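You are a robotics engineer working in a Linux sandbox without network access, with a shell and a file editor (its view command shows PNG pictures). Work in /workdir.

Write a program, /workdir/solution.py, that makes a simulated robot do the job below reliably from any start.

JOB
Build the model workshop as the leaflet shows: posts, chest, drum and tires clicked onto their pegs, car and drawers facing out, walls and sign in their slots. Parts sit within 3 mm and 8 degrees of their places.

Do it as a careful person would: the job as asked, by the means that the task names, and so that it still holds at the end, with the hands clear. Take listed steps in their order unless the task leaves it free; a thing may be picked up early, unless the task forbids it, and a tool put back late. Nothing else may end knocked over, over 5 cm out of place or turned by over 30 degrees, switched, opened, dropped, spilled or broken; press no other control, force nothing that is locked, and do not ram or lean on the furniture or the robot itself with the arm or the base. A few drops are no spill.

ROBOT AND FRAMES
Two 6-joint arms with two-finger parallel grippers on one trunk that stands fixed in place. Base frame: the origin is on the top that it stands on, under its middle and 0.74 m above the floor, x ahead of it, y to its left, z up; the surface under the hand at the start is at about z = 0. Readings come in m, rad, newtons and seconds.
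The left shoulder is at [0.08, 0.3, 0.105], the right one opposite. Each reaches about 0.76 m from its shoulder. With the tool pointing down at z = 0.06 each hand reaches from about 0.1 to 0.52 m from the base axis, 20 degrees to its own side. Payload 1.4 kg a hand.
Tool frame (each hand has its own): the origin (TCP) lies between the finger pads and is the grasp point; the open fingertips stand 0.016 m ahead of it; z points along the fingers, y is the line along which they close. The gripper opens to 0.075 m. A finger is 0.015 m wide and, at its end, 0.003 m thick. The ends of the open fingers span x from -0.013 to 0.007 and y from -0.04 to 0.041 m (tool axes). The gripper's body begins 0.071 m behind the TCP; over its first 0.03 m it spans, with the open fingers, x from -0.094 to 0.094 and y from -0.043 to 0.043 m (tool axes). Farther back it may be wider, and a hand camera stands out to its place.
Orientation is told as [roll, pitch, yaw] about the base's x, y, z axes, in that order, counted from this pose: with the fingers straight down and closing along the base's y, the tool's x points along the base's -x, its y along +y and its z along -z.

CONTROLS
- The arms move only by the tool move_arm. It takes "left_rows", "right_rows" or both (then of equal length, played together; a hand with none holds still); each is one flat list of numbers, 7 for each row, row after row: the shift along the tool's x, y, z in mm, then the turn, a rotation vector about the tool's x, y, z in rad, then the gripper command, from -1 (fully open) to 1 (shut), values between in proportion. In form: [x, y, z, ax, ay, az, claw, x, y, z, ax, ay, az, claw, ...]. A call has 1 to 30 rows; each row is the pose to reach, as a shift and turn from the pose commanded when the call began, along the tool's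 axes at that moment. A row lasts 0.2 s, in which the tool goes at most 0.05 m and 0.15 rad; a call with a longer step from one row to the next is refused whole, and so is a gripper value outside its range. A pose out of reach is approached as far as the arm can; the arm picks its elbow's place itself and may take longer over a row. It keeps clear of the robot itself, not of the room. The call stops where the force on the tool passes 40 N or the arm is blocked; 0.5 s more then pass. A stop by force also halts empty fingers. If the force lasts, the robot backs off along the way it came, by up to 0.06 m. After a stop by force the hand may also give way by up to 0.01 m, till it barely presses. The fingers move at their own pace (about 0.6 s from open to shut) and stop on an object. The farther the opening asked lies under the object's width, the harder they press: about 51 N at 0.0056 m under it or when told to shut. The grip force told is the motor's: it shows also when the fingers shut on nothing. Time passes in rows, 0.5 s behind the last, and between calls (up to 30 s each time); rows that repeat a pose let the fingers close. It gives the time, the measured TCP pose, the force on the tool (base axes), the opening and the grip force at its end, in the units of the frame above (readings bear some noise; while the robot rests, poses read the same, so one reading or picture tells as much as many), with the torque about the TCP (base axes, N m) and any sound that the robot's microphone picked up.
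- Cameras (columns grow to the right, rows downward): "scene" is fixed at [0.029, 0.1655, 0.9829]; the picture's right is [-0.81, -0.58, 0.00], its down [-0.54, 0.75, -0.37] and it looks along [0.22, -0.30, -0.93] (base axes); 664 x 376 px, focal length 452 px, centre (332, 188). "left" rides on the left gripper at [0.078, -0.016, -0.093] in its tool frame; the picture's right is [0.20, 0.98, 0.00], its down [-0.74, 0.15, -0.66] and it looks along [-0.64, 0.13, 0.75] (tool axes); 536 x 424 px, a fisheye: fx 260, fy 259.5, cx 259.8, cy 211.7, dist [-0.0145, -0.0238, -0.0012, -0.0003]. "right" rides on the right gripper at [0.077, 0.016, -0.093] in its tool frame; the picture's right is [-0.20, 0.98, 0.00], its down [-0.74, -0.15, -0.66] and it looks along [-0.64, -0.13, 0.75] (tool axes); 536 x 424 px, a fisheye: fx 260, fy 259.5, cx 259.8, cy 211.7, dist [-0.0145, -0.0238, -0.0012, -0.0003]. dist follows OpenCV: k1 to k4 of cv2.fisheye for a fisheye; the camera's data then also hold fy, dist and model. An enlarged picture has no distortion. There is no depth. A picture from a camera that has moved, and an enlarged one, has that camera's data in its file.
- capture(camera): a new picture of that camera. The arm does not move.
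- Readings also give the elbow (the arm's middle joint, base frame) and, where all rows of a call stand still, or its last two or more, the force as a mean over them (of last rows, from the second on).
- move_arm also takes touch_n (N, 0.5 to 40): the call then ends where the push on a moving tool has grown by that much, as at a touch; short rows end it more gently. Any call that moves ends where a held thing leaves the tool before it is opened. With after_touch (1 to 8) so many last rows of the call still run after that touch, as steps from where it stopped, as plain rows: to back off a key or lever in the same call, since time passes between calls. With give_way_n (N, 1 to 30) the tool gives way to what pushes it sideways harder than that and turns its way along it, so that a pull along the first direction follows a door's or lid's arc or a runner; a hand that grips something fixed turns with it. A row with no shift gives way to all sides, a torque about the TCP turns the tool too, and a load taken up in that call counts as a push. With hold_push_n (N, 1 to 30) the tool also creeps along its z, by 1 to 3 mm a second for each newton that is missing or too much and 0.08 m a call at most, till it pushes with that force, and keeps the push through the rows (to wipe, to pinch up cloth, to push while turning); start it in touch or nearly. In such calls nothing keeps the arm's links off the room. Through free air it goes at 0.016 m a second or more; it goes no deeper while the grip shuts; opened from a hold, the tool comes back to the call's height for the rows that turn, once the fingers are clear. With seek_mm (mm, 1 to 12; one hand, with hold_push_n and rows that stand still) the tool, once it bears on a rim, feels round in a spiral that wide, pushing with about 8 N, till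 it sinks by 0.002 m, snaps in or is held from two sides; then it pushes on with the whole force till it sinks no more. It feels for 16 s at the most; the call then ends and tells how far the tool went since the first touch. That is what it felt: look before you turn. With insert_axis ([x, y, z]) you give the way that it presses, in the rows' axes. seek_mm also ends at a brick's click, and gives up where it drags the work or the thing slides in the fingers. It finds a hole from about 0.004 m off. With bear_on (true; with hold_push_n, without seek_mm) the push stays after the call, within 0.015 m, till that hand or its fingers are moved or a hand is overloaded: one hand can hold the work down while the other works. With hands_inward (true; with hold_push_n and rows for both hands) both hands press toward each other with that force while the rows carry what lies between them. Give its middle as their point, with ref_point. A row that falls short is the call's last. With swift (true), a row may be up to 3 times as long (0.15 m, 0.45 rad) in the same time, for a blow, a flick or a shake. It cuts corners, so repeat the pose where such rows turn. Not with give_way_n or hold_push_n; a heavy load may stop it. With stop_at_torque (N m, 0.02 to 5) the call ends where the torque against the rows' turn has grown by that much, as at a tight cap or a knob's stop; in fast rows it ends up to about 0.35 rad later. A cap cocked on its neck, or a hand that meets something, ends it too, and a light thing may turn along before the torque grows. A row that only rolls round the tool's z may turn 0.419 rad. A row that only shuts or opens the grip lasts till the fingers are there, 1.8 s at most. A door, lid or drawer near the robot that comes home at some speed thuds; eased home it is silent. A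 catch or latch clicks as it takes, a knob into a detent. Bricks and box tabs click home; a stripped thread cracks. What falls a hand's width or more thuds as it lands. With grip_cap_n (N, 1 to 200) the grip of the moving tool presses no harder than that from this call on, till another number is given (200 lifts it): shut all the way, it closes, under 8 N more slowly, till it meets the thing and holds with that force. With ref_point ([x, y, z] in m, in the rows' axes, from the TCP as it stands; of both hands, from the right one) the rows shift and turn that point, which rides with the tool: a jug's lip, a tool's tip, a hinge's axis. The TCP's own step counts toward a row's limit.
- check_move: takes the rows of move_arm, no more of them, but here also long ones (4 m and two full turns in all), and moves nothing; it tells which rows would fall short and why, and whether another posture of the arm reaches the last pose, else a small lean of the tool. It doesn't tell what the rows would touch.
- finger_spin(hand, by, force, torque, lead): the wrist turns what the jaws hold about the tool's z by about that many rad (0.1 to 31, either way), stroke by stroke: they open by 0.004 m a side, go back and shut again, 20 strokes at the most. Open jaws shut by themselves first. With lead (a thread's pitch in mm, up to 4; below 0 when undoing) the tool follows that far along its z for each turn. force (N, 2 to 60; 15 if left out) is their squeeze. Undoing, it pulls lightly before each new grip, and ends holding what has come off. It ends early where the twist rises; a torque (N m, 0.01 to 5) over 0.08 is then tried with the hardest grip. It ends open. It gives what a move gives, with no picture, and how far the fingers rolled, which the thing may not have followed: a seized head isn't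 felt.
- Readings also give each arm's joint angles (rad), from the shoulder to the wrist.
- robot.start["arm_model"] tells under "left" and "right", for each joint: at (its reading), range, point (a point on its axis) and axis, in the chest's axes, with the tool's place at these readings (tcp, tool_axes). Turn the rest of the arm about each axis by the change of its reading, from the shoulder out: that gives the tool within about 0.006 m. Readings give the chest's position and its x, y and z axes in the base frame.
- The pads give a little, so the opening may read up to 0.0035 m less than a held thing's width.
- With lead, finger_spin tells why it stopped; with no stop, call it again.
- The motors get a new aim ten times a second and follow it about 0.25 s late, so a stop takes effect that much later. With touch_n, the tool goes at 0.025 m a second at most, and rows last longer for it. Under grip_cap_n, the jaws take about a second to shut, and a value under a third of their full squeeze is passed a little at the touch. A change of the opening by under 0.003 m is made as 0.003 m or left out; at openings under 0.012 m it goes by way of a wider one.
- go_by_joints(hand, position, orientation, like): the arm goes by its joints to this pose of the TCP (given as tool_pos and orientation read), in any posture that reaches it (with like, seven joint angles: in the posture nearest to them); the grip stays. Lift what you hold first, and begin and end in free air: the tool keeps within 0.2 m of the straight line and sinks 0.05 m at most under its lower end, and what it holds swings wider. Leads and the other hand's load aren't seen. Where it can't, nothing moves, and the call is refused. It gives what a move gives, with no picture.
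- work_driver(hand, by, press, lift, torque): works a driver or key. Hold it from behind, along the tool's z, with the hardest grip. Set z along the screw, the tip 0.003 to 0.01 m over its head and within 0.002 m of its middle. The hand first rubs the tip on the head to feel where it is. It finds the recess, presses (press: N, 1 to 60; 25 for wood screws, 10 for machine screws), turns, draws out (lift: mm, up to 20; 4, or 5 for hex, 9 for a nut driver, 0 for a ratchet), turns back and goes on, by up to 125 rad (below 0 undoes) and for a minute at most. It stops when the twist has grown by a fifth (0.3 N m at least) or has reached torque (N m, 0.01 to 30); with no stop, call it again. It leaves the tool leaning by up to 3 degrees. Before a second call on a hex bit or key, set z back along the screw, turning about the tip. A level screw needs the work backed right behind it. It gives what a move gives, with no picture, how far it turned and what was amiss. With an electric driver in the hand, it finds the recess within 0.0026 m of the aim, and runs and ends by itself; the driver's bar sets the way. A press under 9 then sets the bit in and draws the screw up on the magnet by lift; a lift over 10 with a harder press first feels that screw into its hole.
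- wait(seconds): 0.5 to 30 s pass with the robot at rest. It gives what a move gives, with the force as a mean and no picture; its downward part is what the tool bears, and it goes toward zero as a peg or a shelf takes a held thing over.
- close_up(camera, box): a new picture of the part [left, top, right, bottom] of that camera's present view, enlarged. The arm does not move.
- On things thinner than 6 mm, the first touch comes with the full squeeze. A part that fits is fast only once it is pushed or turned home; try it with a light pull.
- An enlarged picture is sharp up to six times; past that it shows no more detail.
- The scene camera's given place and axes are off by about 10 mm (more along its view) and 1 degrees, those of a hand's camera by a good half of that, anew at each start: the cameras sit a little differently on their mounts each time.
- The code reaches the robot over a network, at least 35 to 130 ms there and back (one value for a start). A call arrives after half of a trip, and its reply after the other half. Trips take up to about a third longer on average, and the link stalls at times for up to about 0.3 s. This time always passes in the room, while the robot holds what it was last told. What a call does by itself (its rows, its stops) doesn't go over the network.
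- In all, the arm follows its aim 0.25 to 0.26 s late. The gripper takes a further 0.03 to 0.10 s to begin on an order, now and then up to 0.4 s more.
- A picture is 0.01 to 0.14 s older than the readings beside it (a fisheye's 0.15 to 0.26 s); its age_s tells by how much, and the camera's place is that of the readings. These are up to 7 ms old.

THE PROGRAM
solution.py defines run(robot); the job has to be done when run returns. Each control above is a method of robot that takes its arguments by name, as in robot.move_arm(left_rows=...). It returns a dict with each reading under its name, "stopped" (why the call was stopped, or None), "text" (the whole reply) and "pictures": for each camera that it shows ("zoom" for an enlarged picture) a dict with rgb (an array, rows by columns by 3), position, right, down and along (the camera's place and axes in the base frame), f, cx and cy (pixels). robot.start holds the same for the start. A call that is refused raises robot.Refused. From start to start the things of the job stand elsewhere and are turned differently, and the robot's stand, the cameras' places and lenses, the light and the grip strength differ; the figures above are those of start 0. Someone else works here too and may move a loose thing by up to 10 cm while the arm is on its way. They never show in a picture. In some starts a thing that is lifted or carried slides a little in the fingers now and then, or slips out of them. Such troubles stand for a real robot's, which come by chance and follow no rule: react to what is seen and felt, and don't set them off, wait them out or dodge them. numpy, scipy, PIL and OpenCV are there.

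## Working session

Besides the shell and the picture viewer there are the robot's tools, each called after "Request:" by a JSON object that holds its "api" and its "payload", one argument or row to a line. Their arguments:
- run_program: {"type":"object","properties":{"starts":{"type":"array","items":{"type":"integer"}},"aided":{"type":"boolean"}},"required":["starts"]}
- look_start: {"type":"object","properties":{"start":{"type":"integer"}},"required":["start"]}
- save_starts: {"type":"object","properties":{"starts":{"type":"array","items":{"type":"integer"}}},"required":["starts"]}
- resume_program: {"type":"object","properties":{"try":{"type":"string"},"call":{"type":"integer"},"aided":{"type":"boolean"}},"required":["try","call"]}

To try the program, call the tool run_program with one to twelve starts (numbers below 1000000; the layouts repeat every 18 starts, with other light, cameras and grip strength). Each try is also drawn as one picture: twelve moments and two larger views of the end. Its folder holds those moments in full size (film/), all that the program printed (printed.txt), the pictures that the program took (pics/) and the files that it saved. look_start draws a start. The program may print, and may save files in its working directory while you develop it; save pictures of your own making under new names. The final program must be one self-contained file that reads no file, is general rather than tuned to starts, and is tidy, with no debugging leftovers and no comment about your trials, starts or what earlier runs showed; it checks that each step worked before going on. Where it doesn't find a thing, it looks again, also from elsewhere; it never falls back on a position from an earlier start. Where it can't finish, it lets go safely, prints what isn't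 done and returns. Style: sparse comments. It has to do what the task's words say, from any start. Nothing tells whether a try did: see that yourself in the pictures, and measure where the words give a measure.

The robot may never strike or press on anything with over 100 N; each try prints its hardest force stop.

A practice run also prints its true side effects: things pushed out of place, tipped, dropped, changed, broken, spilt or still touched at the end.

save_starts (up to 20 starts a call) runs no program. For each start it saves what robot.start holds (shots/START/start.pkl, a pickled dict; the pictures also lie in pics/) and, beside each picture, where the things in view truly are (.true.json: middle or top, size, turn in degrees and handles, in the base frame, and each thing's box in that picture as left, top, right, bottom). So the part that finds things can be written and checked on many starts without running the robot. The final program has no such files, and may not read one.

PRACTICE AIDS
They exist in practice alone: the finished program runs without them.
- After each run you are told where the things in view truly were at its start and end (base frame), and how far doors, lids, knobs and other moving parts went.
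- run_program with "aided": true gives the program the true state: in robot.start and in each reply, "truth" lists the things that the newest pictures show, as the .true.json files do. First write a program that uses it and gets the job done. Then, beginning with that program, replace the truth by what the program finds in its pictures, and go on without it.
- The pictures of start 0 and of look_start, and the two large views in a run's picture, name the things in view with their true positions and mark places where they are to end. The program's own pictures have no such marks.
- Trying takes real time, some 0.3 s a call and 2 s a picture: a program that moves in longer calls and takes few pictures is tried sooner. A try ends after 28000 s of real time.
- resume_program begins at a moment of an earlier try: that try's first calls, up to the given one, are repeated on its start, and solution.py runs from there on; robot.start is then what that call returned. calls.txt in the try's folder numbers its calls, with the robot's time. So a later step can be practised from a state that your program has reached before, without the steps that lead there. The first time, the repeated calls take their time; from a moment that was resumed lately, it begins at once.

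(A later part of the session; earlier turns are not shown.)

```bash
cd /workdir && cat src/j_hands.py
```

```text
# ---------------------------------------------------------------- handling the parts

def flush(local):
    """A plate's pose in the tool's frame, laid flat between the pads."""
    local = pose(swing(local[:3, 1], EY * local[1, 1])) @ local
    return shift(0, -local[1, 3], 0) @ local


class Worker(Finder):
    def look_at(self, arm, thing):
        """Fits a part that stands free, from where the arm is."""
        view = self.zoom(arm, thing.middle, thing.kind.shape.radius + 6 * MM)
        if thing.kind in WALLS:
            cov = about_point(spread((2.5, 1.5, 2), (3, 1.5, 1)), thing.T, thing.T[:3, 3], thing.T[:3, :3])
            starts = [thing.T @ turn(EX * lean * DEG) for lean in (0, -5, 5)]
            found = likeliest([self.refit(thing.kind, T, cov, view, thing, 2, thing.T) for T in starts], thing.T, cov)
        elif thing.kind is SIGN or thing.parent is self.slab:
            found = self.refit(thing.kind, thing.T, spread((3, 3, 2), 1.5 if thing.kind is SIGN else 3), view, thing)
        else:
            found = self.fit_resting(thing.kind, thing.T, view, thing)
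            if thing.kind is CHEST and drawers(view, found.T, self.screens(view, thing)) < -70:
                found.T = found.T @ turn(EZ * np.pi)
        SHOW(view, found, "look " + thing.kind.name, dd(delta(thing.T, found.T)))
        return found

    def above(self, T, opening, level):
        """The tool's pose, raised till the fingertips clear the level."""
        low = apply(T, hand_balls("right", opening)[:2 * len(FINGER), :3])[:, 2].min()
        return lifted(T, max(level + 2 * MM - low, 0))

    def roomy(self, arm, T, thing, snug):
        """The widest opening for which there is room at this pose."""
        q, blocks = arm.inverse(T)[None], self.scenery(thing)
        wide = [w for w in np.minimum([snug + 0.02, snug + 0.008], OPEN) if arm.gaps(q, w, blocks=blocks)[0] > 5 * MM]
        return max(wide, default=snug)

    def shut(self, arm, thing, index):
        kind, grasp = thing.kind, thing.kind.grasps[index]
        off = inv(arm.T) @ thing.T @ grasp
        arm.grip(0, 5, grip_cap_n=25 if kind is TIRES else 200)
        LOG("shut", round(arm.width / MM, 1), dd(delta(np.eye(4), off)))
        if not (-9.5 if kind is TIRES else -3) * MM < arm.width - kind.widths[index[0]] < 3 * MM:
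            thing.shun(index, 1)
            arm.grip(min(max(arm.width, kind.widths[index[0]]) + 2 * CLEAR, OPEN))
            thing.astray = thing.parent not in self.arms
            raise Trouble(f"the grip on the {kind.name} is amiss")
        arm.held, arm.index, thing.parent, thing.share, thing.suspect = thing, index, arm, 1, False
        thing.local = pose(about(1, rotvec(off)[1]), off[:3, 3] * [1, 0, 1]) @ inv(grasp)

    def take(self, thing, move):
        arm, kind = move.arm, thing.kind
        grasp, snug = kind.grasps[move.index], kind.widths[move.index[0]] + 2 * CLEAR
        thing.put(move.start, thing.parent)
        rise = rise_of(kind, thing.T)
        hover = lifted(thing.T @ grasp, rise)
        self.park(self.other(arm))
        arm.opening = self.roomy(arm, hover, thing, snug)
        arm.travel(arm.inverse(hover))
        found = self.look_at(arm, thing)
        if found.share < 0.4:
            thing.shun(move.index, 0.5)
            self.lose(thing)
        thing.put(found.T, thing.parent)
        if np.greater(apart(kind, move.start, found.T), (7 * MM, 0.5)).any():
            raise Trouble(f"the {kind.name} has shifted")
        self.watch_slab(arm, thing.middle)
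        T = self.above(thing.T @ grasp, snug, self.level(thing.middle, kind))
        arm.opening = snug
        arm.slide(lifted(T, 0.8 * rise), rest=2)
        arm.settle(lifted(T, 0.8 * rise), tolerance=2 * MM, tries=2)
        stopped = arm.slide(lifted(T, 2 * MM), 0.008, touch_n=20)["stopped"]
        if not stopped:
            arm.settle(T)
        if stopped or arm.T[2, 3] - T[2, 3] > 4 * MM:
            thing.shun(move.index, 1)
            self.distrust(T[:3, 3])
            raise Trouble(f"the hand does not get down to the {kind.name}")
        self.shut(arm, thing, move.index)
        arm.slide(lifted(arm.T, rise), 0.008)

    def fit_held(self, arm, drops, turns, mm, deg):
        """Fits the held part, supposing that it has slid down or turned in the fingers by these amounts."""
        thing, kind = arm.held, arm.held.kind
        play, points = 0.3 if kind in PLATES else 1, kind.shape.points
        points = apply(thing.T, points + unit(points - kind.shape.centre) * 4 * mm * MM)
        view, fits = arm.view(np.vstack([points, points - 0.7 * max(drops) * MM * EZ])), []
        for drop, angle in itertools.product(drops, turns):
            T = lifted(arm.T @ turn(EY * angle * DEG) @ thing.local, -drop * MM)
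            T = shift(*(arm.T[:3, 1] * arm.T[2, 1] * drop * MM)) @ T
            cov = about_point(spread((mm, 0.5 * play, mm), (play, deg, play)), T, arm.T[:3, 3], arm.T[:3, :3])
            found = self.refit(kind, T, cov, view, thing, 1.5 + mm)
            off = delta(thing.T, found.T)
            fits.append((found.evidence - 5 * np.log1p(off @ inv(cov) @ off / 5), found))
        found = max(fits, key=lambda f: f[0])[1]
        SHOW(view, found, "gauge " + kind.name, dd(delta(np.eye(4), inv(arm.T) @ found.T @ inv(thing.local))), len(fits))
        return found

    def gauge(self, arm):
        """Measures how the part sits in the fingers; the search widens if it fits worse than before."""
        thing, kind, found = arm.held, arm.held.kind, Fit(None)
        drops = (0, 7, 14, 21, 28) if kind in WALLS else (0, 7)
        if kind in PLATES:
            thing.local = flush(thing.local)
        if thing.share < 1:
            found = self.fit_held(arm, [0], [0], 1.5, 4)
        if found.share < max(thing.share - 0.08, 0.5):
            found = self.fit_held(arm, drops, [0], 2, 4)
        if found.share < 0.5:
            found = self.fit_held(arm, drops[::2], (0, -12, 12, -24, 24), 4, 12)
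        if found.share < 0.4:
            return
        thing.put(found.T, arm)
        thing.share = found.share
        if kind in PLATES:
            # Its face is seen edge-on, so its lean is known better from the pads.
            top = shift(0, 0, kind.shape.hi[2])
            thing.local = thing.local @ top @ turn(EX * thing.local[1, 2] / thing.local[1, 1]) @ inv(top)
        i = arm.index[0]
        likeness = (kind.grasps[i, :, :3, :3] * thing.local[:3, :3].T).sum((1, 2))
        arm.index = i, (likeness - kind.costs[i]).argmax()

    def witness(self, arm, target):
        """Measures the held part against the slab with the other hand's camera."""
        thing, other = arm.held, self.other(arm)
        view = other.view(np.vstack([apply(thing.T, thing.kind.shape.points), target + ring(0.07, 0)]))
        slab = self.fit_slab(view)
        if slab.share < 0.6 or slab.count < 90:
            return False
        view.T = self.slab.T @ inv(slab.T) @ view.T
        mm, deg = ((2.5, 0.6, 2.5), (0.7, 2, 0.7)) if thing.kind in PLATES else ((0.8, 0.4, 0.8), 1.5)
        cov = about_point(spread(mm, deg), thing.T, arm.T[:3, 3], arm.T[:3, :3])
        found = self.refit(thing.kind, thing.T, cov, view, thing, 3)
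        SHOW(view, found, "witness " + thing.kind.name, dd(delta(np.eye(4), inv(thing.T) @ found.T)))
        if found.share > 0.45:
            off = delta(np.eye(4), inv(thing.T) @ found.T) * ([1, 0, 1, 0, 1, 0] if thing.kind in PLATES else 1)
            thing.local = thing.local @ nudge(np.eye(4), off)
        return found.share > 0.45

    def post_witness(self, arm, target):
        """Brings the other camera to where it sees the held part from the side."""
        thing, other = arm.held, self.other(arm)
        own = unit((arm.T @ arm.mount)[:3, 3] - target)
        telling = thing.T[:3, 1] if thing.kind in PLATES else unit(np.cross(own, EZ))

        def cost(E, Q):
            d = unit(E[:, :3, 3] - target)
            fresh = 3 * (other.effort(Q) < 0.25) + 0.05 * other.effort(Q)
            return 3 * np.abs(d[:, 2] - 0.68) - 1.5 * np.abs(d @ telling) + 4 * norm(E[:, :3, 3] - target) + fresh
        other.opening = OPEN
        for q in other.vantages(target, (0.15, 0.32), cost, 3, 0.028, thing):
            path = other.way(q)
            if path:
                other.follow(path)
                return True
        return False

    def let_go(self, arm, rise, parent=None):
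        thing, T = arm.held, arm.T
        thing.put(thing.T, parent)
        arm.held = None
        arm.grip(self.roomy(arm, T, thing, thing.kind.widths[arm.index[0]] + 2 * CLEAR))
        LOG("opened", dd(delta(T, arm.T)), arm.force)
        arm.slide(lifted(T, rise), 0.008)

    def set_down(self, thing, move):
        arm, kind = move.arm, thing.kind
        slant = inv(kind.grasps[move.index]) @ kind.grasps[move.release]
        rise = rise_of(kind, move.goal)
        self.park(self.other(arm))
        arm.travel(arm.inverse(lifted(move.goal @ inv(thing.local) @ slant, rise)))
        self.gauge(arm)
        T, level = move.goal @ inv(thing.local) @ slant, self.level(move.goal[:3, 3], kind)
        T = lifted(T, level - apply(T @ thing.local, kind.shape.points)[:, 2].min())
        T = self.above(T, arm.width + 2 * CLEAR, level)
        self.watch_slab(arm, T[:3, 3])
        self.approach(arm, lifted(T, 0.016))
        arm.settle(lifted(T, 0.016), tolerance=(0.7 if kind in WALLS else 2) * MM)
        arm.slide(lifted(T, 0.012 if kind in WALLS else MM), 0.002, 2, touch_n=7)
        arm.press(*((5, 16) if kind in WALLS else (3, 5)))
        self.rub(arm, lambda: kind not in WALLS or arm.T[2, 3] - T[2, 3] < 3.5 * MM)
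        LOG("down", dd(delta(T, arm.T)), arm.force)
        if arm.T[2, 3] - T[2, 3] > 6.5 * MM:
            arm.slide(lifted(T, rise), 0.008)
            self.distrust(T[:3, 3])
            raise Trouble(f"the {kind.name} does not come down where it should")
        self.let_go(arm, rise)
        thing.put(move.goal)
        found = self.look_at(arm, thing)
        if found.share < 0.5 or thing.suspect:
            self.lose(thing, "may not stand as it was put")
        thing.put(found.T)

    def rub(self, arm, entered):
        """Rubs a wall to and fro over its slot, or a part round and round on its pegs, unless it has entered."""
        phase = np.linspace(0, np.pi, 29)[:, None]
        paths = [np.sin(4 * phase) * way for way in (4.5 * EY, 6 * EX)]
        if arm.held.kind not in WALLS:
            paths = [3.5 * np.sin(phase) * (np.sin(6 * phase) * EX + np.cos(6 * phase) * EY)]
        for path in paths:
            if not entered():
                arm.press(3, sways=path @ arm.held.T[:3, :3].T * MM)
                LOG("rubbed")

    def approach(self, arm, T):
        """Takes the held part straight to the pose, unless it has slid so far that the hand no longer fits there."""
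        q = arm.inverse(T)
        if arm.room(q) < 0 or arm.gaps(q[None], arm.width)[0] < -MM:
            raise Trouble(f"the {arm.held.kind.name} sits badly in the fingers")
        arm.slide(T, 0.006)

    def hand_over(self, thing, move):
        giver, taker, kind = move.arm, self.other(move.arm), thing.kind
        grasp = kind.grasps[move.release]
        self.park(taker)
        giver.travel(giver.inverse(move.goal @ inv(thing.local)))
        self.gauge(giver)
        taker.opening = 0.03
        taker.travel(taker.inverse(thing.T @ grasp @ BACK_OFF))
        for back, mm in ((0.025, 5), (0.005, 2)):
            view = taker.view(apply(thing.T, kind.shape.points))
            cov = about_point(spread(mm, mm / 4), thing.T, (thing.T @ grasp)[:3, 3])
            found = self.refit(kind, thing.T, cov, view, thing, mm)
            SHOW(view, found, "meet", dd(delta(thing.T @ grasp, found.T @ grasp)))
            if found.share > 0.45:
                thing.put(found.T, giver)
            taker.slide(thing.T @ grasp @ shift(0, 0, -back), 0.008)
        taker.settle(thing.T @ grasp)
        self.shut(taker, thing, move.release)
        LOG("both", giver.force, taker.force)
        giver.held = None
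        giver.grip(0.025)
        giver.slide(giver.T @ BACK_OFF)

    def aim(self, thing, seat, height, aside=0.0):
        return self.slab.T @ shift(0, -aside, height) @ seat @ inv(thing.local)

    def miss(self, thing, seat):
        """How far the part's feet are beside the seat and above it, and how much it is askew."""
        off = inv(self.slab.T @ seat) @ thing.T
        feet = apply(off, thing.kind.feet) - thing.kind.feet
        LOG("   miss", (feet / MM).round(2).ravel(), (rotvec(off) / DEG).round(2), getattr(thing.parent, "force", ""))
        height = feet[:, 2].mean() if thing.kind is SIGN else feet[:, 2].max()
        return norm(feet[:, :2]).max(), height, norm(rotvec(off)[:3 if thing.kind.order else 2])

    def measure(self, arm, seat, witnessed):
        target = apply(self.slab.T, seat[:3, 3])
        self.gauge(arm)
        if not self.check_slab(arm, None if arm.held.kind in PLATES else target):
            self.lose(self.slab)
        return witnessed and self.witness(arm, target)

    def line_up(self, arm, seat, wary):
        """Brings the held part just over its seat; if wary, the other camera watches too."""
        thing, kind, witnessed = arm.held, arm.held.kind, False
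        for k in range(6):
            if wary and not witnessed and k in (1, 2):
                witnessed = self.watching or self.post_witness(arm, apply(self.slab.T, seat[:3, 3]) + 0.02 * EZ)
            witnessed = self.measure(arm, seat, witnessed)
            self.watching = witnessed if k else self.watching
            if self.miss(thing, seat)[0] < (0.4 + 0.1 * k) * MM * (2 if kind in (CAR, SIGN) else 1) and k > 1:
                break
            T = self.aim(thing, seat, kind.sink + (1.5 if k else 4) * MM, 4 * MM * (kind is SIDE_WALL and not k))
            self.approach(arm, T)
            arm.settle(T, apply(thing.local, kind.feet), (0.45 if k else 1.2) * MM, 8)

    def lower(self, arm, seat, feel):
        """Bears down lightly, feeling for the opening if need be, and tells whether the part has entered it."""
        thing, kind = arm.held, arm.held.kind

        def entered(depth):
            return self.clicked or self.miss(thing, seat)[1] < kind.sink - depth * MM
        arm.press(3 if kind is CAR else 5, 12)
        LOG("light")
        self.rub(arm, lambda: kind in (CAR, SIGN) or entered(6 if kind in WALLS else 4))
        if feel and kind not in (CAR, SIGN) and not entered(5):
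            arm.press(8, seek_mm=6)
            LOG("sought")
        return entered(4)

    def ease(self, arm, seat):
        """Takes the strain out of a part that has entered its seat, and tells whether it is all the way down."""
        thing, kind = arm.held, arm.held.kind
        for k in range(3):
            if k or kind not in (CAR, SIGN):
                T = self.aim(thing, seat, (1.5 if kind is CAR else 0.3) * MM)
                if kind is SIGN:
                    T = shift(*(self.slab.T @ seat - thing.T)[:2, 3], MM) @ arm.T
                arm.slide(T, 0.003)
                arm.settle(T, tries=2)
            self.measure(arm, seat, self.watching)
            LOG("eased")
            beside, height, askew = self.miss(thing, seat)
            if self.clicked or (np.array([beside, height, askew]) < kind.slack).all():
                return True
            if height > kind.sink - 3 * MM or beside > 4 * MM:
                break
        return False

    def sink(self, arm, seat, feel):
        """Lowers the part into its seat and tells whether it went home."""
        self.clicked = False
        if not (self.lower(arm, seat, feel) and (self.clicked or self.ease(arm, seat))):
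            return False
        if arm.held.kind not in PEGGED:
            return True
        for force in (14, 22, 30, 30):
            arm.press(force)
            LOG("pushed", force, self.clicked, arm.force)
            if self.clicked:
                break
        arm.press(2)
        return self.clicked

    def insert(self, thing, move):
        arm, kind = move.arm, thing.kind
        seat, self.watching = inv(self.slab.T) @ move.goal, False
        self.park(self.other(arm))
        arm.travel(arm.inverse(self.aim(thing, seat, rise_of(kind, move.goal), 8 * MM * (kind is SIDE_WALL))))
        for attempt in range(6):
            self.line_up(arm, seat, attempt in (2, 3, 4))
            if self.sink(arm, seat, attempt % 2 and (attempt > 1 or kind not in WALLS)):
                LOG("HOME", kind.name, attempt)
                self.park(self.other(arm))
                return self.let_go(arm, kind.rise + 5 * MM, self.slab)
            LOG("MISSED", kind.name, attempt)
            lowest = (apply(thing.T, kind.feet) - apply(self.slab.T @ seat, kind.feet))[:, 2].min()
            arm.slide(lifted(arm.T, kind.sink + 5 * MM - lowest), 0.006)
        thing.shun(arm.index, 2)
        thing.mishaps, thing.suspect = thing.mishaps + 4, True
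        raise Trouble(f"the {kind.name} does not go into its place")

    def inspect(self, thing, seat, arm):
        """Tells whether a part that was let go sits in its seat; in doubt, it is looked at from other sides."""
        kind, seen, best = thing.kind, [], Fit(None)

        def cost(d):
            return 4 * np.abs(d[:, 2] - 0.85) + 0.5 * d @ self.slab.T[:3, 1] - (cdist(d, seen).min(1) if seen else 0)
        for k in range(4):
            if k or arm is None:
                arm = self.visit(thing.middle, (0.18, 0.28), cost, arm, thing)
            if arm is None:
                break
            seen.append(unit((arm.T @ arm.mount)[:3, 3] - thing.middle))
            if not self.check_slab(arm):
                continue
            found = self.look_at(arm, thing)
            distance, angle = apart(kind, found.T, self.slab.T @ seat)
            LOG("inspected", kind.name, round(distance / MM, 1), round(angle / DEG, 1))
            if found.share > 0.45 - 0.05 * k and distance < (2.1 + 0.2 * k) * MM and angle < (2.5 if kind in WALLS else 4) * DEG:
                return True
            if found.evidence > best.evidence:
                best, local = found, inv(self.slab.T) @ found.T
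        if best.share < 0.45:
            self.lose(self.slab if best.T is None else thing)
        thing.local = local
        return False

    def straighten(self, thing, seat):
        """Sets a wall that leans in its slot upright, with a light pinch; returns the arm that did it."""
        kind, blocks = thing.kind, self.scenery(thing)
        costs = np.array([grasp_costs(arm, kind, (self.slab.T @ seat)[None], blocks)[0] for arm in self.arms])
        a, i, j = np.unravel_index(costs.argmin(), costs.shape)
        if costs[a, i, j] == np.inf:
            raise Trouble(f"the {kind.name} leans and is out of reach")
        arm, pinch = self.arms[a], seat @ kind.grasps[i, j]
        self.park(self.other(arm))
        arm.opening = 0.028
        arm.travel(arm.inverse(lifted(self.slab.T @ pinch, kind.rise)))
        self.check_slab(arm)
        arm.slide(self.slab.T @ pinch, 0.008)
        arm.settle(self.slab.T @ pinch)
        arm.grip(0, 7, grip_cap_n=10)
        LOG("straightened", kind.name, arm.width, arm.force)
        arm.grip(0.02)
        arm.slide(lifted(arm.T, kind.rise), 0.008)
        thing.put(self.slab.T @ seat, self.slab)
        return arm

    def confirm(self, thing, seat, arm=None):
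        """Counts a part as built in if it clicked or is seen in its seat."""
        for _ in range(3):
            if thing.kind in PEGGED or self.inspect(thing, seat, arm):
                thing.put(self.slab.T @ seat, self.slab)
                thing.seat = seat
                return True
            if thing.kind not in WALLS or norm(thing.local[:3, 3] - seat[:3, 3]) > 3.5 * MM:
                break
            arm = self.straighten(thing, seat)
        thing.seat = None
        return False
```

```bash
cd /workdir && cat src/d_parts.py src/g_cell.py
```

```text
# ---------------------------------------------------------------- the kit (mm; z up, the open side toward -y)

BOTH = (-1, 1)
UPRIGHT, ON_SIDE, UPSIDE_DOWN = np.eye(3), about(1, np.pi / 2), about(0, np.pi)
ON_FACE, ON_BACK = about(0, np.pi / 2), about(0, -np.pi / 2)
LEANS = np.arange(0, 360, 6) * DEG


class Kind:
    """What is known of a part beforehand.

    bulk: boxes that cover it. rests: the ways in which it can lie. order: its symmetry about z (0 if round).
    pinches: where it can be held, as point, closing axis, width, depth past the point, and cost.
    sink: how far it goes down into its seat. foot: x and z of the outermost places that must fit.
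    slack: how far beside, above and askew of its seat it may seem when it is let go."""

    def __init__(self, name, shape, bulk, pinches=(), rests=(UPRIGHT,), order=1, colour=None, sink=8, foot=(0, 0),
                 slack=(1.8, 3.3, 4)):
        self.name, self.shape, self.rests, self.order, self.colour = name, shape, rests, order, colour
        self.sink, self.rise, self.slack = sink * MM, max(sink + 9, 22) * MM, np.multiply(slack, [MM, MM, DEG])
        self.feet = np.array([(s * foot[0], 0, foot[1]) for s in BOTH]) * MM
        self.blocks = [Block(*extents) for extents in bulk]
        self.skin = np.vstack([b.skin(0.014) for b in self.blocks])
        self.sagged = np.vstack([self.skin] + [self.skin[self.skin[:, 2] < -5 * MM] - 0.016 * EZ])
        self.turns = pose(about(2, np.arange(order or 24) * 2 * np.pi / (order or 24)))
        grasps, self.widths, self.costs = [], [], []
        for (point, axis, width, depth, cost), sign in itertools.product(pinches, BOTH):
            across = turn(np.cross(EY, axis) * np.pi / 2) @ pose(about(2, (sign < 0) * np.pi) @ about(1, LEANS))
            G = shift(*np.multiply(point, MM)) @ across @ shift(-MM, 0, (depth - 16) * MM)
            balls = np.vstack([hand_balls(hand, (width + 1.6) * MM) for hand in HANDS])
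            gap = np.min([s.gap(apply_all(G, balls[:, :3])) for s in shape.solids], 0) - 1.4 * balls[:, 3]
            grasps.append(G)
            self.widths.append(width * MM)
            self.costs.append(np.where(gap.min(1) > 0, cost, np.inf))
        self.grasps, self.widths, self.costs = np.array(grasps), np.array(self.widths), np.array(self.costs)

    def resting(self, R, xy, level=TABLE):
        """The pose in which it lies on a level, turned by R, with its middle over xy."""
        low = (self.shape.points @ np.swapaxes(R, -1, -2))[..., 2].min(-1)
        p = np.asarray(xy)[..., :2] - (R @ self.shape.centre)[..., :2]
        return pose(R, np.concatenate([p, np.broadcast_to(level - low, p.shape[:-1])[..., None]], -1))

    def levelled(self, T):
        """The nearest turn in which it can rest."""
        ups = (np.array(self.rests)[:, 2] @ self.turns[:, :3, :3]).reshape(-1, 3)
        return swing(T[:3, :3] @ ups[(ups @ T[2, :3]).argmax()], EZ) @ T[:3, :3]


def hole(r, z, facing, at=(0, 0)):
    return patch(ring(r, z, at, 16), facing, "dark")


def on_faces(x, z, cue, sides=range(4), y=2.5, faces=BOTH, weight=1.0):
    """Sides of a rectangle (bottom, right, top, left) that is drawn on a plate's faces."""
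    corners = rect(x, z, 0)[:, [0, 2, 1]]
    return [patch(corners + s * y * EY, s * EY, cue, weight)[k] for s in faces for k in sides]


def slab_kind():
    marks = patch(rect(100.1, (68.36, 73.63), 0), EZ, "dark")
    for s in BOTH:
        marks += patch(rect((s * 107.37, s * 112.6), 56.1, 0), EZ, "dark")
    for x, y in (((-98.2, -96.4), (-67, 57)), ((21.4, 23.2), (-67, 57)), ((-97, 22), (55.9, 57.7)),
                 ((-97, 22), (-68.1, -66.3))):
        marks += [m for m in patch(rect(x, y, 0), EZ, "paint", 0.7) if norm(m[1] - m[0]) > 0.01]
    for x in -104.8 + 13.97 * np.arange(15):
        marks += patch([(x, -78, 0), (x + 7.2, -78, 0), (x + 13.9, -71.4, 0), (x + 6.7, -71.4, 0)], EZ, "paint", 0.7)
    return Kind("slab", Shape([box(120, 80, (-16.5, 0), "any")], marks, 0.8), [(120, 80, (-17, 0))])


def post_kind():
    solids = [lathe([(9.5, 0), (9.5, 8)], "yellow"), lathe([(7, 8), (7, 22.9), (5.8, 24)], "yellow"),
              lathe([(3, 24), (3, 42.8), (1.95, 44)], "any")]
    pinches = [((0, 0, 17.5), EY, 14, 6, 0), ((0, 0, 20), EY, 14, 5.5, 0.2), ((0, 0, 22), EZ, 44, 4, 4)]
    bulk = [(9.5, 9.5, (0, 8.3)), (7, 7, (8.3, 24)), (3, 3, (24, 44))]
    return Kind("post", Shape(solids, hole(3.1, 0, -EZ)), bulk, pinches, (UPRIGHT, about(1, 99 * DEG)), 0, "yellow")


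def drum_kind():
    solids = [lathe([(7.9, 0), (7.9, 21.6)], "orange"), lathe([(8.3, 21.6), (8.3, 22.8)], "orange")]
    solids += [lathe([(7.8, z - 0.6), (8.3, z), (7.8, z + 0.6)], "any") for z in (8, 15.3)]
    pinches = [((0, 0, 15), EY, 16, 6, 0), ((0, 0, 11.4), EZ, 22.8, 5, 1)]
    return Kind("drum", Shape(solids, hole(3.05, 0, -EZ)), [(8, 8, (0, 23))], pinches,
                (UPRIGHT, ON_SIDE, UPSIDE_DOWN), 0, "orange")


def tires_kind():
    solids = [lathe([(8.5, 0), (9.45, 0.95), (9.45, 21.2), (8.5, 22.2)], "sooty")]
    marks = hole(5, 22.2, EZ) + patch(ring(4.1, 22.2, n=16), EZ, "light") + hole(3.05, 0, -EZ)
    pinches = [((0, 0, 14), EY, 19, 6, 0), ((0, 0, 11.1), EZ, 22.2, 5, 1)]
    return Kind("tires", Shape(solids, marks), [(9.5, 9.5, (0, 22))], pinches,
                (UPRIGHT, ON_SIDE, UPSIDE_DOWN), 0, "rubber")


def chest_kind():
    marks = hole(2.05, 0, -EZ, (-10, 0)) + hole(2.05, 0, -EZ, (10, 0)) + lacking(patch(rect(16.1, 7.3, 27.4), EZ, "red", 0.5))
    marks += on_faces(16, (5.3, 6.5), "any", (0, 2), 7.7, weight=0.4)
    solids = [box(16.8, 7.7, (0, 27.3), "red"), box(16, 7.2, (27.3, 28), "any"), box(14, (-8.3, 0), (6.4, 25.6))]
    pinches = [((0, -0.3, 19), EY, 16, 7, 0), ((0, 0, 18), EX, 33.6, 5.5, 0.2), ((0, 0, 14), EZ, 28, 5.5, 0.4)]
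    rests = (UPRIGHT, ON_FACE, ON_BACK, UPSIDE_DOWN, ON_SIDE, ON_SIDE.T)
    return Kind("chest", Shape(solids, marks, 0), [(17, 8, (0, 28))], pinches, rests, 1, "red", foot=(10, 0))


def deck_kind():
    solids, marks = [box(24.7, 58, (0, 8.7), "any"), box(11, 56, (8.6, 8.8), "blue")], []
    for s in BOTH:
        solids += [box((s * 24.5, s * 51), 8, (0, 8.5), "blue"), box((s * 22.6, s * 24.9), 58, (8.7, 11), "yellow"),
                   box(22.4, (s * 56, s * 58), (8.7, 14.5), "yellow")]
        marks += hole(3.5, 8.5, EZ, (s * 43, 0)) + hole(3.5, 0, -EZ, (s * 43, 0))
    pinches = [((0, s * y, 7), EX, 49.6, 5, cost) for s in BOTH for y, cost in ((18, 0), (32, 0.8))]
    bulk = [(25, 58, (0, 11)), (51, 8, (0, 9))] + [(23, (s * 55, s * 58), (0, 15)) for s in BOTH]
    return Kind("deck", Shape(solids, marks), bulk, pinches, order=2, colour="blue", sink=20, foot=(43, 0),
                slack=(1.5, 1.5, 1.5))


def car_kind():
    def mirrored(points):
        return [(s * x, y, z) for x, y, z in points for s in BOTH]

    body = [(16.8, -52.5, 8.5), (16.8, -52.5, 13.5), (4, -52.5, 15), (19.2, -37.5, 5), (19.2, -37.5, 17),
            (18.2, -45.5, 5.5), (17.9, -46.5, 16.5), (4, -47.5, 18.3), (4, -19.5, 19.7), (18.9, -19.5, 18),
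            (19.2, 36.5, 5), (19.2, 36.5, 17.7), (4, 36.5, 19.7), (17.2, 52.5, 7.8), (17.2, 52.5, 15.2),
            (4, 52.5, 16.7), (18.2, 46.5, 5.5), (4, 47.5, 19)]
    cabin = [(16.7, -18.5, 18.2), (16.7, 35.5, 18.2), (14.2, -5, 28), (14.2, 19.5, 28)]
    solids = [Solid(mirrored(body), "green"), Solid(mirrored(cabin)), box(19, 35, (0, 4))]
    marks = []
    for s in BOTH:
        marks += patch([(s, -19.5, 20.4), (s, -48.4, 18.5), (s * 4.5, -48.4, 18.5), (s * 4.5, -19.5, 20.4)], EZ, "light")
        window = [(s * 17.2, -16.6, 18.9), (s * 17, 33.3, 18.9), (s * 14.9, 18.2, 27.4), (s * 14.9, -3.3, 27.7)]
        marks += lacking(patch(window, unit(s * EX + 0.3 * EZ), "green"))
    for low, high in (((15.6, -16, 20), (14, -4.7, 28.1)), ((15.2, 33.8, 19.2), (12.6, 20.4, 28.1))):
        a, b, c, d = mirrored([low, high])
        marks += lacking(patch([a, b, d, c], unit(np.sign(low[1]) * EY + 1.3 * EZ), "green"))
    pinches = [((0, y, 14), EX, 38.5, 5.5, abs(y) / 40) for y in (0, -16, 16)]
    return Kind("car", Shape(solids, marks, 0), [(20, 52.5, (0, 20)), (17, (-18, 35), (20, 29))], pinches,
                colour="green", slack=(1.3, 3.5, 4))


def plate_pinches(points, depth, lever):
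    return [((s * x, 0, z), EY, 5, depth, (x / lever) ** 2) for x, z in points for s in BOTH if x or s > 0]


def long_wall_kind():
    marks = on_faces(34, (0, 62), "any", (1, 2, 3))
    for s in BOTH:
        marks += on_faces((s * 51.4, s * 97), (33.2, 63.6), "light")
        marks += on_faces((s * 34, s * 112.5), (20.35, 23.2), "light", (0, 2))
    shape = Shape([box(112.5, 2.5, (0, 80), "any"), box(99.5, 2.3, (-9.5, 0))], marks)
    pinches = plate_pinches(((0, 54), (25, 54), (50, 54), (75, 56), (98, 62)), 12, 55)
    return Kind("long wall", shape, [(112.5, 2.5, (-9.5, 80))], pinches, order=2, sink=9.5, foot=(99.5, -9.5),
                slack=(3, 4.5, 1.5))


def side_wall_kind():
    solids = [box(68, 2.5, (0, 67.8), "any"), box(55, 2.3, (-9.5, 0))]
    for end, notch, lead in ((-68, -56.75, -59.75), (68, -51.3, -48.3)):
        outline = ((end, 67.8), (end, 80), (lead, 80), (notch, 77), (notch, 67.8))
        solids.append(Solid([(x, s * 2.6, z) for x, z in outline for s in BOTH], "light"))
    marks = on_faces(27.4, (27.65, 54.4), "light") + on_faces(68, (17.2, 19.7), "light", (0, 2))
    pinches = plate_pinches(((0, 54), (18, 54), (36, 54), (55, 58), (55, 20)), 12, 45)
    return Kind("side wall", Shape(solids, marks, 0), [(68, 2.5, (-9.5, 80))], pinches, sink=9.5, foot=(55, -9.5),
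                slack=(3, 4.5, 2))


def sign_kind():
    solids = [box(117, 2.3, (0, 27.6), "any")] + [box((s * 117, s * 122), 5.8, (0, 27.75), "any") for s in BOTH]
    bulk = [(117, 2.5, (0, 28))] + [((s * 117, s * 122), 6, (0, 28)) for s in BOTH]
    pinches = plate_pinches(((0, 20), (25, 20), (50, 20), (80, 20)), 7, 50)
    return Kind("sign", Shape(solids), bulk, pinches, order=2, colour="blue", sink=12, foot=(110, 0),
                slack=(2, 4.6, 4))


# The sign's lettering, in cells of 1.5 by 2 mm from x = -87.5 and z = 21.5.
LETTERING = np.float32([[c == "#" for c in row] for row in """
...#####...#.....#...#####..#######...####....##.....#........#####......##....#######.....##......#####....######.
..#######..#....##..#######.#######.########..###...###......#######....####...########...####....#######..#######.
.##........#....##..##........###...##....##..###..####.....##.........#####...###..###...#####..###.......###.....
.##........#....##...#####.....##...##....###.####.####.....##...###...##.###..########..###.##..##...####.#######.
.##........#....##......###....#....##....##..######.##.....##...###...######..#######...######..###..####.######..
..##...##..##...##..#....##....#....##....##..#..###.##.....###...##..#######..##...##...#######..##...###.###.....
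...#####....#####...######.....#.....######...#...#..#.......#######..##....##.##....##.##....##..#######...#######
""".split()])

SLAB, POST, DRUM, TIRES, CHEST = slab_kind(), post_kind(), drum_kind(), tires_kind(), chest_kind()
DECK, CAR, LONG_WALL, SIDE_WALL, SIGN = deck_kind(), car_kind(), long_wall_kind(), side_wall_kind(), sign_kind()
PEGGED, WALLS, PLATES = (POST, DRUM, TIRES, CHEST), (LONG_WALL, SIDE_WALL), (LONG_WALL, SIDE_WALL, SIGN)


def seat(x, y, z=0, yaw=0):
    return pose(about(2, yaw * DEG), np.array([x, y, z]) * MM)


# The leaflet's steps: each part with its place on the slab.
STEPS = [(POST, seat(-81, 2)), (POST, seat(5, 2)), (DECK, seat(-38, 2, 24)), (CAR, seat(-38, 2, 32.7)),
         (CHEST, seat(62, 48)), (TIRES, seat(52, -44)), (DRUM, seat(82, 0)), (LONG_WALL, seat(0, 71)),
         (SIDE_WALL, seat(-110, 0, 0, 90)), (SIDE_WALL, seat(110, 0, 0, 90)), (SIGN, seat(0, -54, 68))]


# ---------------------------------------------------------------- the table and what is on it

PARK = np.array([-0.5, -0.5, 1.85, 1.35, 1.57, 0])
STANDS = [Block(46, 46, (0, 55)), Block((-300, 32), 32, (0, 1200))]
STANDS += [Block((10, 118), (y - 55, y + 55), (0, 135)) for y in (-300, 300)]
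STANDS += [Block((18, 102), (y - 106, y + 106), (0, 14)) for y in (-300, 300)]
WALL_TOP, DECK_FLOOR, RACK_TOP, SLOT_FLOOR = 0.0965, 0.0087, 0.0165, 0.007
RACK_SLOTS = [shift(0, -0.045 * k, RACK_TOP if k < 3 else SLOT_FLOOR) for k in range(4)]
PEGS = np.array([(-81, 2), (5, 2), (82, 0), (52, -44), (52, 48), (72, 48)]) * MM
FINGER_SHAPE = Shape([Solid(FINGER[FINGER[:, 2] >= -8 * MM] / MM), Solid(FINGER[FINGER[:, 2] <= -8 * MM] / MM)])
BODY_SHAPE = Shape([box((-96, 8), 64, (-90, -58))])


def hand_shapes(T, width, grow):
    out = shift(0, width / 2, 0)
    return [(FINGER_SHAPE, T @ out, grow), (FINGER_SHAPE, T @ MIRROR @ out, grow), (BODY_SHAPE, T, grow)]


def hand_screens(view, grow=1.5 * MM):
    """The parts of its own hand that hide things from the view."""
    return hand_shapes(view.T @ inv(view.arm.mount), view.width, grow)


def furniture(W):
    """The rack, the leaflet stands and the other kit's mat, which stand together; W is the long wall's place."""
    leaflet, backs = W @ shift(0.146, 0, 0) @ turn(EY * 29 * DEG), W @ shift(0.152, 0, 0) @ turn(EY * 8 * DEG)
    return [Block(71, (-158, 23), (0, 16), W), Block((0, 200), (-620, -188), (0, 310), leaflet),
            Block((0, 200), (-172, 700), (0, 275), backs), Block((0, 200), (-1100, -630), (0, 275), backs),
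            Block((-170, 150), (72, 700), (0, 42), W)]


class Thing:
    """A part. It lies on the table, or rides on its parent: the slab or an arm. Astray, it has to be looked for."""

    def __init__(self, kind, T=None, astray=True):
        self.kind, self.local, self.astray = kind, T, astray
        self.parent = self.seat = None
        self.shunned, self.share = np.zeros(kind.costs.shape), 1
        self.mishaps, self.suspect = 0, False

    @property
    def T(self):
        return self.local if self.parent is None else self.parent.T @ self.local

    def put(self, T, parent=None):
        self.parent, self.local = parent, T if parent is None else inv(parent.T) @ T

    @property
    def middle(self):
        return apply(self.T, self.kind.shape.centre)

    def shun(self, index, cost):
        """Makes a grasp that failed less welcome."""
        self.shunned[index[0], np.arange(index[1] - 2, index[1] + 3) % len(LEANS)] += cost

    def blocks(self, T=None):
        T = self.T if T is None else T
        return [Block(*b.extents, T, self) for b in self.kind.blocks]


class Cell:
    def __init__(self, robot):
        self.robot, self.rng = robot, np.random.default_rng(1)
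        self.arms = [Arm(self, hand) for hand in HANDS]
        self.calibration = Calibration(self.arms)
        self.things, self.slab, self.rack = [], None, None
        self.clicked = self.watching = False
        self.fixed = [Block(1000, 1000, (0, 85), owner="unknown"), Block((470, 1000), 1000, (0, 280), owner="unknown")]

    def hear(self, reply):
        for arm in self.arms:
            arm.read(reply)
        self.clicked |= any(sound in str(reply.get("heard")) for sound in ("snap", "click"))
        for arm in self.arms:
            if arm.held and arm.width < 1.5 * MM:
                thing, arm.held = arm.held, None
                thing.put(self.grounded(thing.kind, thing.T))
                self.lose(thing, "slipped out of the hand")

    def lose(self, thing, how="is not where it was"):
        thing.astray, thing.seat, thing.suspect = True, None, False
        raise Trouble(f"the {thing.kind.name} {how}")

    def distrust(self, place):
        """After an unforeseen touch, the slab and the loose parts around the place have to be looked at again."""
        for thing in self.things:
            if thing.parent is None and thing.kind not in PLATES and not thing.astray:
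                thing.astray = norm(thing.middle - place) < 0.08 + thing.kind.shape.radius

    def other(self, arm):
        return self.arms[arm is self.arms[0]]

    def scenery(self, *without):
        return STANDS + self.fixed + [b for t in self.things if t not in without and t.local is not None for b in t.blocks()]

    def blocks(self, arm):
        strays = [Block(1000, 1000, (0, 32), owner="unknown")] * any(t.astray for t in self.things)
        return self.scenery(arm.held) + self.other(arm).blocks() + strays

    def level(self, P, kind=None):
        """The height of what bears a thing at these places."""
        z = np.zeros(np.shape(P)[:-1])
        floors = [(self.rack, (-145, 135), (-650, 37), TABLE), (self.slab.T, 120, 80, SLAB_TOP),
                  (self.rack, 71, (-158, 23), SLOT_FLOOR if kind in PLATES else RACK_TOP)]
        decks = [t for t in self.things if t.kind is DECK and not t.astray and t.parent not in self.arms]
        floors += [(t.T, 25, 58, t.T[2, 3] + DECK_FLOOR) for t in decks if kind is not DECK]
        for T, x, y, top in floors:
            z = np.where(Block(x, y, 500, T).gap(P) < 0, top, z)
        return z

    def grounded(self, kind, T):
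        middle = apply(T, kind.shape.centre)
        return kind.resting(kind.levelled(T), middle, self.level(middle, kind))

    def even(self, P, size, kind):
        return np.ptp(self.level(np.asarray(P)[..., None, :] + ring(size, 0, n=8), kind), axis=-1) == 0

    def free_spots(self, thing, blocks, count=12):
        """Resting poses at well-spread free places on the table and the slab."""
        kind, size = thing.kind, min(thing.kind.shape.radius, 0.05)
        if kind in WALLS:
            slots = [self.rack @ slot @ flip for slot in RACK_SLOTS[:3] for flip in LONG_WALL.turns]
            return np.array([T for T in slots if all(b.gap(T[:3, 3] + 0.04 * EZ) > 0.015 for b in blocks)])
        P = np.array(list(itertools.product(np.arange(0.16, 0.48, 0.01), np.arange(-0.42, 0.25, 0.01), [0])))
        P[:, 2] = self.level(P, kind)
        on_slab = apply(inv(self.slab.T), P)[:, :2]
        roomy = (np.abs(on_slab) < np.array([0.104, 0.066]) - size).all(1) & (cdist(on_slab, PEGS).min(1) > size + 4 * MM)
        P = P[np.where(P[:, 2] > TABLE, roomy & (size < 0.03) & (P[:, 2] == SLAB_TOP), self.even(P, size + 4 * MM, kind))]
        room = np.min([np.where(b.hi[2] > P[:, 2] + 3 * MM, b.gap(P + 0.01 * EZ), 1) for b in blocks], 0) - size
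        P, merit = P[room > 0.012], np.minimum(room[room > 0.012], 0.07)
        ups = (thing.T @ kind.turns)[:, 2, :3]
        rests = [R for R in kind.rests if R is UPRIGHT or (ups @ R[2]).max() > 0.9 or thing.T[2, 2] < -0.5]
        poses = [np.zeros((0, 4, 4))]
        for _ in range(min(count, len(P))):
            p = P[merit.argmax()]
            merit = np.minimum(merit, 0.5 * norm(P - p))
            for R in rests if p[2] < SLAB_TOP else [UPRIGHT]:
                T = kind.resting(about(2, np.arange(0, 360, 15) * DEG) @ R, p, p[2])
                higher = [b for b in blocks if b.hi[2] > p[2] + 3 * MM]
                poses.append(T[least_gap(apply_all(T, kind.skin), np.zeros(len(kind.skin)), higher, -1) > 0.012])
        return np.concatenate(poses)

    def park(self, arm):
        if np.abs(arm.q - PARK - arm.offsets).max() > 0.1:
            arm.travel(PARK + arm.offsets)
```

```bash
cd /workdir && cat src/h_plan.py src/z_debug.py
```

```text
# ---------------------------------------------------------------- planning grasps

CLEAR = 4.5 * MM
BACK_OFF = shift(0, 0, -0.05)
CARRY_COST = 2.0


class Move:
    """One carry: the part's pose and the grasp at both ends. It ends in the seat, at a free spot or in the other hand."""

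    def __init__(self, arm, start, index, goal, end, cost, release=None):
        self.arm, self.start, self.index, self.goal, self.end, self.cost = arm, start, index, goal, end, cost
        self.release = index if release is None else release


def rise_of(kind, T):
    """How far a part is lifted straight up from these poses."""
    return np.maximum(0.045 - T[..., 2, 3] - (T[..., 2, :3] @ kind.shape.points.T).min(-1), kind.rise)


def grasp_costs(arm, kind, poses, blocks, steep=0.5):
    """For each pose of a part and each of its grasps, how awkward it is to come down on it."""
    tools = poses[:, None, None] @ kind.grasps
    tilt = np.arccos(np.clip(-tools[..., 2, 2], -1, 1))
    roll = np.abs(np.arcsin(np.clip(tools[..., 2, 1], -1, 1)))
    cost = kind.costs + steep * (tilt / 0.8) ** 2 + (roll / 0.2) ** 2
    cost[(tilt > 1.1) | (roll > 0.3)] = np.inf
    rises = rise_of(kind, poses)
    for width in set(kind.widths):
        at = np.argwhere(np.isfinite(cost) & (kind.widths == width)[:, None])
        T = np.repeat(tools[tuple(at.T)][None], 3, 0)
        T[..., 2, 3] += np.outer([0, 0.4, 1], rises[at[:, 0]])
        Q = arm.inverse(T)
        room, gap = arm.room(Q).min(0), np.full(len(at), FAR)
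        for level in Q:
            ok = np.flatnonzero((room > 0.03) & (gap > 2 * MM))
            for i in np.split(ok, range(500, len(ok), 500)) if len(ok) else ():
                gap[i] = np.minimum(gap[i], arm.gaps(level[i], width + 2 * CLEAR, blocks=blocks))
        extra = 2 * ramp(room, 0.16, 0.03) ** 2 + 3 * ramp(gap, 9 * MM, 2 * MM) ** 2
        cost[tuple(at.T)] += np.where((room > 0.03) & (gap > 2 * MM), extra, np.inf)
    return cost


@functools.cache
def hands_apart(kind):
    """The gap between the hands, for each grasp of the left and each of the right."""
    G = kind.grasps[np.isfinite(kind.costs)]
    left, right = (hand_balls(hand, 0.025, 4) for hand in HANDS)
    P = apply_all(G, right[:, :3]).reshape(-1, 3)
    return np.array([((cdist(apply(g, left[:, :3]), P) - left[:, 3:]).min(0).reshape(len(G), -1) - right[:, 3]).min(1)
                     for g in G])


class Planner:
    """Finds the cheapest way to bring a part to its seat."""

    def __init__(self, cell, thing, seat, blocks):
        self.cell, self.arms, self.thing, self.kind, self.blocks = cell, cell.arms, thing, thing.kind, blocks
        self.seats = seat @ self.kind.turns
        self.puts = [grasp_costs(arm, self.kind, self.seats, blocks, 6 if self.kind in PEGGED else 2) for arm in self.arms]

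    def next_move(self, blocks_now=None):
        """With blocks_now, the part is only to be put where it can be reached later."""
        thing, kind = self.thing, self.kind
        if thing.parent in self.arms:
            self.starts, self.takes = thing.T[None], np.full((2, 1) + kind.costs.shape, np.inf)
            self.takes[self.arms.index(thing.parent), 0][thing.parent.index] = 0
        else:
            self.starts = thing.T @ kind.turns
            underside = apply(thing.T, kind.shape.points)[:, 2].min()
            blocks = [b.sunk(6 * MM) if b.hi[2] < underside + 4 * MM else b for b in blocks_now or self.blocks]
            self.takes = [grasp_costs(arm, kind, self.starts, blocks) + thing.shunned for arm in self.arms]
        if np.min(self.takes) == np.inf:
            return None
        moves = [] if blocks_now or thing.suspect else [self.cheapest(self.seats, self.puts, "seat")]
        for way in (self.by_spot, self.by_hand)[:1 if blocks_now else 2]:
            if all(m is None or m.cost > CARRY_COST + 0.5 for m in moves):
                moves.append(way())
        return min(filter(None, moves), key=lambda m: m.cost, default=None)

    def cheapest(self, goals, puts, end, leans=None):
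        totals = np.array([t.min(0) + p.min(0) for t, p in zip(self.takes, puts)])
        a, i, j = np.unravel_index(totals.argmin(), totals.shape)
        if totals[a, i, j] == np.inf:
            return None
        arm, grasp = self.arms[a], self.kind.grasps[i, j]
        Q = arm.inverse(self.starts @ grasp)
        s = (self.takes[a][:, i, j] + 0.05 * arm.effort(Q)).argmin()
        g = (puts[a][:, i, j] + 0.05 * np.abs(arm.inverse(goals @ grasp) - Q[s]).max(1)).argmin()
        lean = 0 if leans is None else leans[a][g, i, j]
        return Move(arm, self.starts[s], (i, j), goals[g], end, totals[a, i, j], (i, (j + lean) % len(LEANS)))

    def by_spot(self):
        """By way of free spots, where the part may be let go a little aslant, to drop onto its base."""
        spots = self.cell.free_spots(self.thing, self.blocks)
        if not len(spots):
            return None
        holds = [grasp_costs(arm, self.kind, spots, self.blocks) for arm in self.arms]
        slants = np.array([0, -1, 1, -2, 2, -3, 3] if self.kind.shape.radius < 0.03 else [0])
        eased = [np.array([np.roll(h, -k, 2) + 0.25 * k * k for k in slants]) for h in holds]
        leans, eased = [slants[e.argmin(0)] for e in eased], [e.min(0) for e in eased]
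        to_go = np.full((len(spots), 1, 1), np.inf)
        for _ in range(3):
            onward = [h + np.minimum(p.min(0), (e + to_go).min(0)) for h, p, e in zip(holds, self.puts, eased)]
            to_go = CARRY_COST + np.min(onward, (0, 2, 3))[:, None, None]
        if self.thing.parent in self.arms:
            to_go = np.minimum(to_go, 100)
        return self.cheapest(spots, [e + to_go for e in eased], "spot", leans)

    def by_hand(self):
        """From hand to hand, once or twice."""
        kind, rng, n = self.kind, self.cell.rng, 1500
        if kind not in PLATES:
            return None
        usable = np.isfinite(kind.costs)
        index, G = np.argwhere(usable), kind.grasps[usable]
        R = about(1, rng.uniform(-0.9, 0.1, n)) @ about(0, rng.uniform(-0.6, 0.6, n)) @ about(2, rng.uniform(0, 6.3, n))
        air = pose(R, rng.uniform([0.25, -0.2, 0.08], [0.46, 0.15, 0.26], (n, 3)))
        air = air[least_gap(apply_all(air, kind.skin), np.zeros(len(kind.skin)), self.blocks, TABLE) > 0.02]
        rooms = [arm.room(arm.inverse(air[:, None] @ G)) for arm in self.arms]
        meets = np.float32(rooms[0].T > 0.12) @ np.float32(rooms[1] > 0.12)
        apart, hold = hands_apart(kind), 0.3 * kind.costs[usable]
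        step = 1.5 * CARRY_COST + 4 * ramp(apart, 0.06, 0.025) ** 2 + 3 / (meets + 1) + hold + hold[:, None]
        step[(apart < 0.025) | (meets < 1)] = np.inf
        for _ in range(40):
            steps, puts = (step, step.T), [p.min(0)[usable] for p in self.puts]
            onward = [np.minimum(puts[a], (steps[a] + puts[1 - a]).min(1)) for a in (0, 1)]
            totals = np.array([self.takes[a].min(0)[usable][:, None] + steps[a] + onward[1 - a] for a in (0, 1)])
            a, g, h = np.unravel_index(totals.argmin(), totals.shape)
            if totals[a, g, h] == np.inf:
                return None
            pair = (h, g) if a else (g, h)
            room = np.minimum(rooms[0][:, pair[0]], rooms[1][:, pair[1]])
            for k in np.argsort(-room)[:min(25, (room > 0.12).sum())]:
                if self.can_meet(air[k] @ G[list(pair)]):
                    start = self.starts[self.takes[a][(slice(None), *index[g])].argmin()]
                    return Move(self.arms[a], start, tuple(index[g]), air[k], "hand", totals[a, g, h], tuple(index[h]))
            step[pair] = np.inf
        return None

    def can_meet(self, tools):
        Q = [arm.inverse(np.array([T, T @ BACK_OFF])) for arm, T in zip(self.arms, tools)]
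        return all(arm.room(q).min() > 0.05 and arm.gaps(q, 0.025, blocks=self.blocks + other.blocks(p[0], 0.025)).min() > 0.012
                   for arm, other, q, p in zip(self.arms, self.arms[::-1], Q, Q[::-1]))


# ---- debugging layer (development only)
import pickle as _pk, time as _tm, traceback as _tb
np.set_printoptions(precision=3, suppress=True, linewidth=200, legacy='1.25')
def dd(d): return np.r_[d[:3]*1000,d[3:]/DEG].round(2)
def _strip(r):
    r=dict(r);r['pictures']={k:{a:b for a,b in p.items() if a!='rgb'} for k,p in (r.get('pictures') or {}).items()};return r
class Rec:
    def __init__(s,robot):
        s._r=robot;s.start=robot.start;s.Refused=robot.Refused;s.n=0;s.clock=0;s.truth=robot.start.get('truth')
        s._f=not isinstance(robot.__class__.__dict__.get('replay'),int);s._all=[];s._lines=[];s._put('start',{},robot.start)
    def _put(s,name,k,r):
        s._all.append((name,k,_strip(r)))
        if len(s._all)%300==0: s.save()
    def save(s):
        if s._f:
            with open('rec.pkl','wb') as f: _pk.dump(s._all,f)
            with open('log.txt','w') as f: f.write('\n'.join(s._lines)+'\n')
    def __getattr__(s,name):
        def f(**k):
            r=getattr(s._r,name)(**k);s.n+=1;s.clock=r.get('clock',s.clock);s._put(name,k,r);s.last=r
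            if r.get('truth'): s.truth=r['truth']
            if r.get('stopped'): LOG('STOP',r['stopped'][:90])
            if r.get('heard'): LOG('SOUND',r['heard'])
            return r
        return f
REC=[None]
def LOG(*a):
    r=REC[0];t=' '.join([f'[{r.n} {r.clock:.0f}s]']+[str(x) for x in a]);r._lines.append(t)
    if not r._f: print(t)
def overlay(v,f=(),txt=None,sc=1):
    im=(np.clip(v.rgb,0,1)[:,:,::-1]*255).astype(np.uint8).copy()
    if sc!=1: im=cv2.resize(im,None,fx=sc,fy=sc,interpolation=cv2.INTER_CUBIC)
    for ff in (f if isinstance(f,(list,tuple)) else [f]):
      for c in ff.contours:
        if c.view is v and hasattr(c,'backed'):
            for u,b in zip(v.project(apply(ff.T,c.local)),c.backed):
                cv2.circle(im,(int(u[0]*sc),int(u[1]*sc)),1,(0,255,0) if b>0.5 else (255,0,255),-1)
    if txt: cv2.putText(im,txt,(3,40),0,0.6,(255,255,0),2)
    return im
def SHOW(v,f,name,*a):
    r=REC[0];LOG(name,f'share {f.share:.2f} n {f.count:.0f}',*a)
    if r._f: cv2.imwrite(f'o{r.n:04d}_{name}.jpg',overlay(v,f,f'{r.n} {name} {f.share:.2f}'),[1,85])
CASES=[]
_refit=Finder.refit
def _spy(s,kind,T,cov,view,thing=None,mm=4,mean=None):
    f=_refit(s,kind,T,cov,view,thing,mm,mean)
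    CASES.append(dict(n=REC[0].n,kind=kind.name,T=T,cov=cov,mm=mm,mean=mean,found=f.T,share=f.share,cam=view.T,mount=view.arm.mount,width=view.width,
        others=[(t.kind.name,t.T) for t in s.things if t is not thing and t is not s.slab and not t.astray]))
    return f
Finder.refit=_spy
_save=Rec.save
def _save2(s):
    _save(s)
    if s._f: _pk.dump(CASES,open('cases.pkl','wb'))
Rec.save=_save2
_run=run
def run(robot):
    REC[0]=robot=Rec(robot);t0=_tm.time()
    try: _run(robot)
    except Exception: LOG(_tb.format_exc());print(_tb.format_exc()[-600:])
    finally:
        LOG('real',round(_tm.time()-t0));robot.capture(camera='scene');robot.save()
SNAPS={}
_view=Arm.view
def _spyview(s,*a,**k):
    v=_view(s,*a,**k);c=s.cell
    SNAPS[REC[0].n]=dict(T=v.T,q=v.q,hand=s.hand,rack=c.rack,arms=[dict(offsets=a.offsets,drift=a.drift,mount=a.mount,reading=a.reading,width=a.width,opening=a.opening,index=a.index) for a in c.arms],
        things=[(t.kind.name,t.local,None if t.parent is None else 'slab' if t.parent is c.slab else t.parent.hand,t.astray,t.seat) for t in c.things],slab=c.slab and c.slab.T)
    return v
Arm.view=_spyview
_save3=Rec.save
def _save4(s):
    _save3(s)
    if s._f: _pk.dump(SNAPS,open('snaps.pkl','wb'))
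Rec.save=_save4
```

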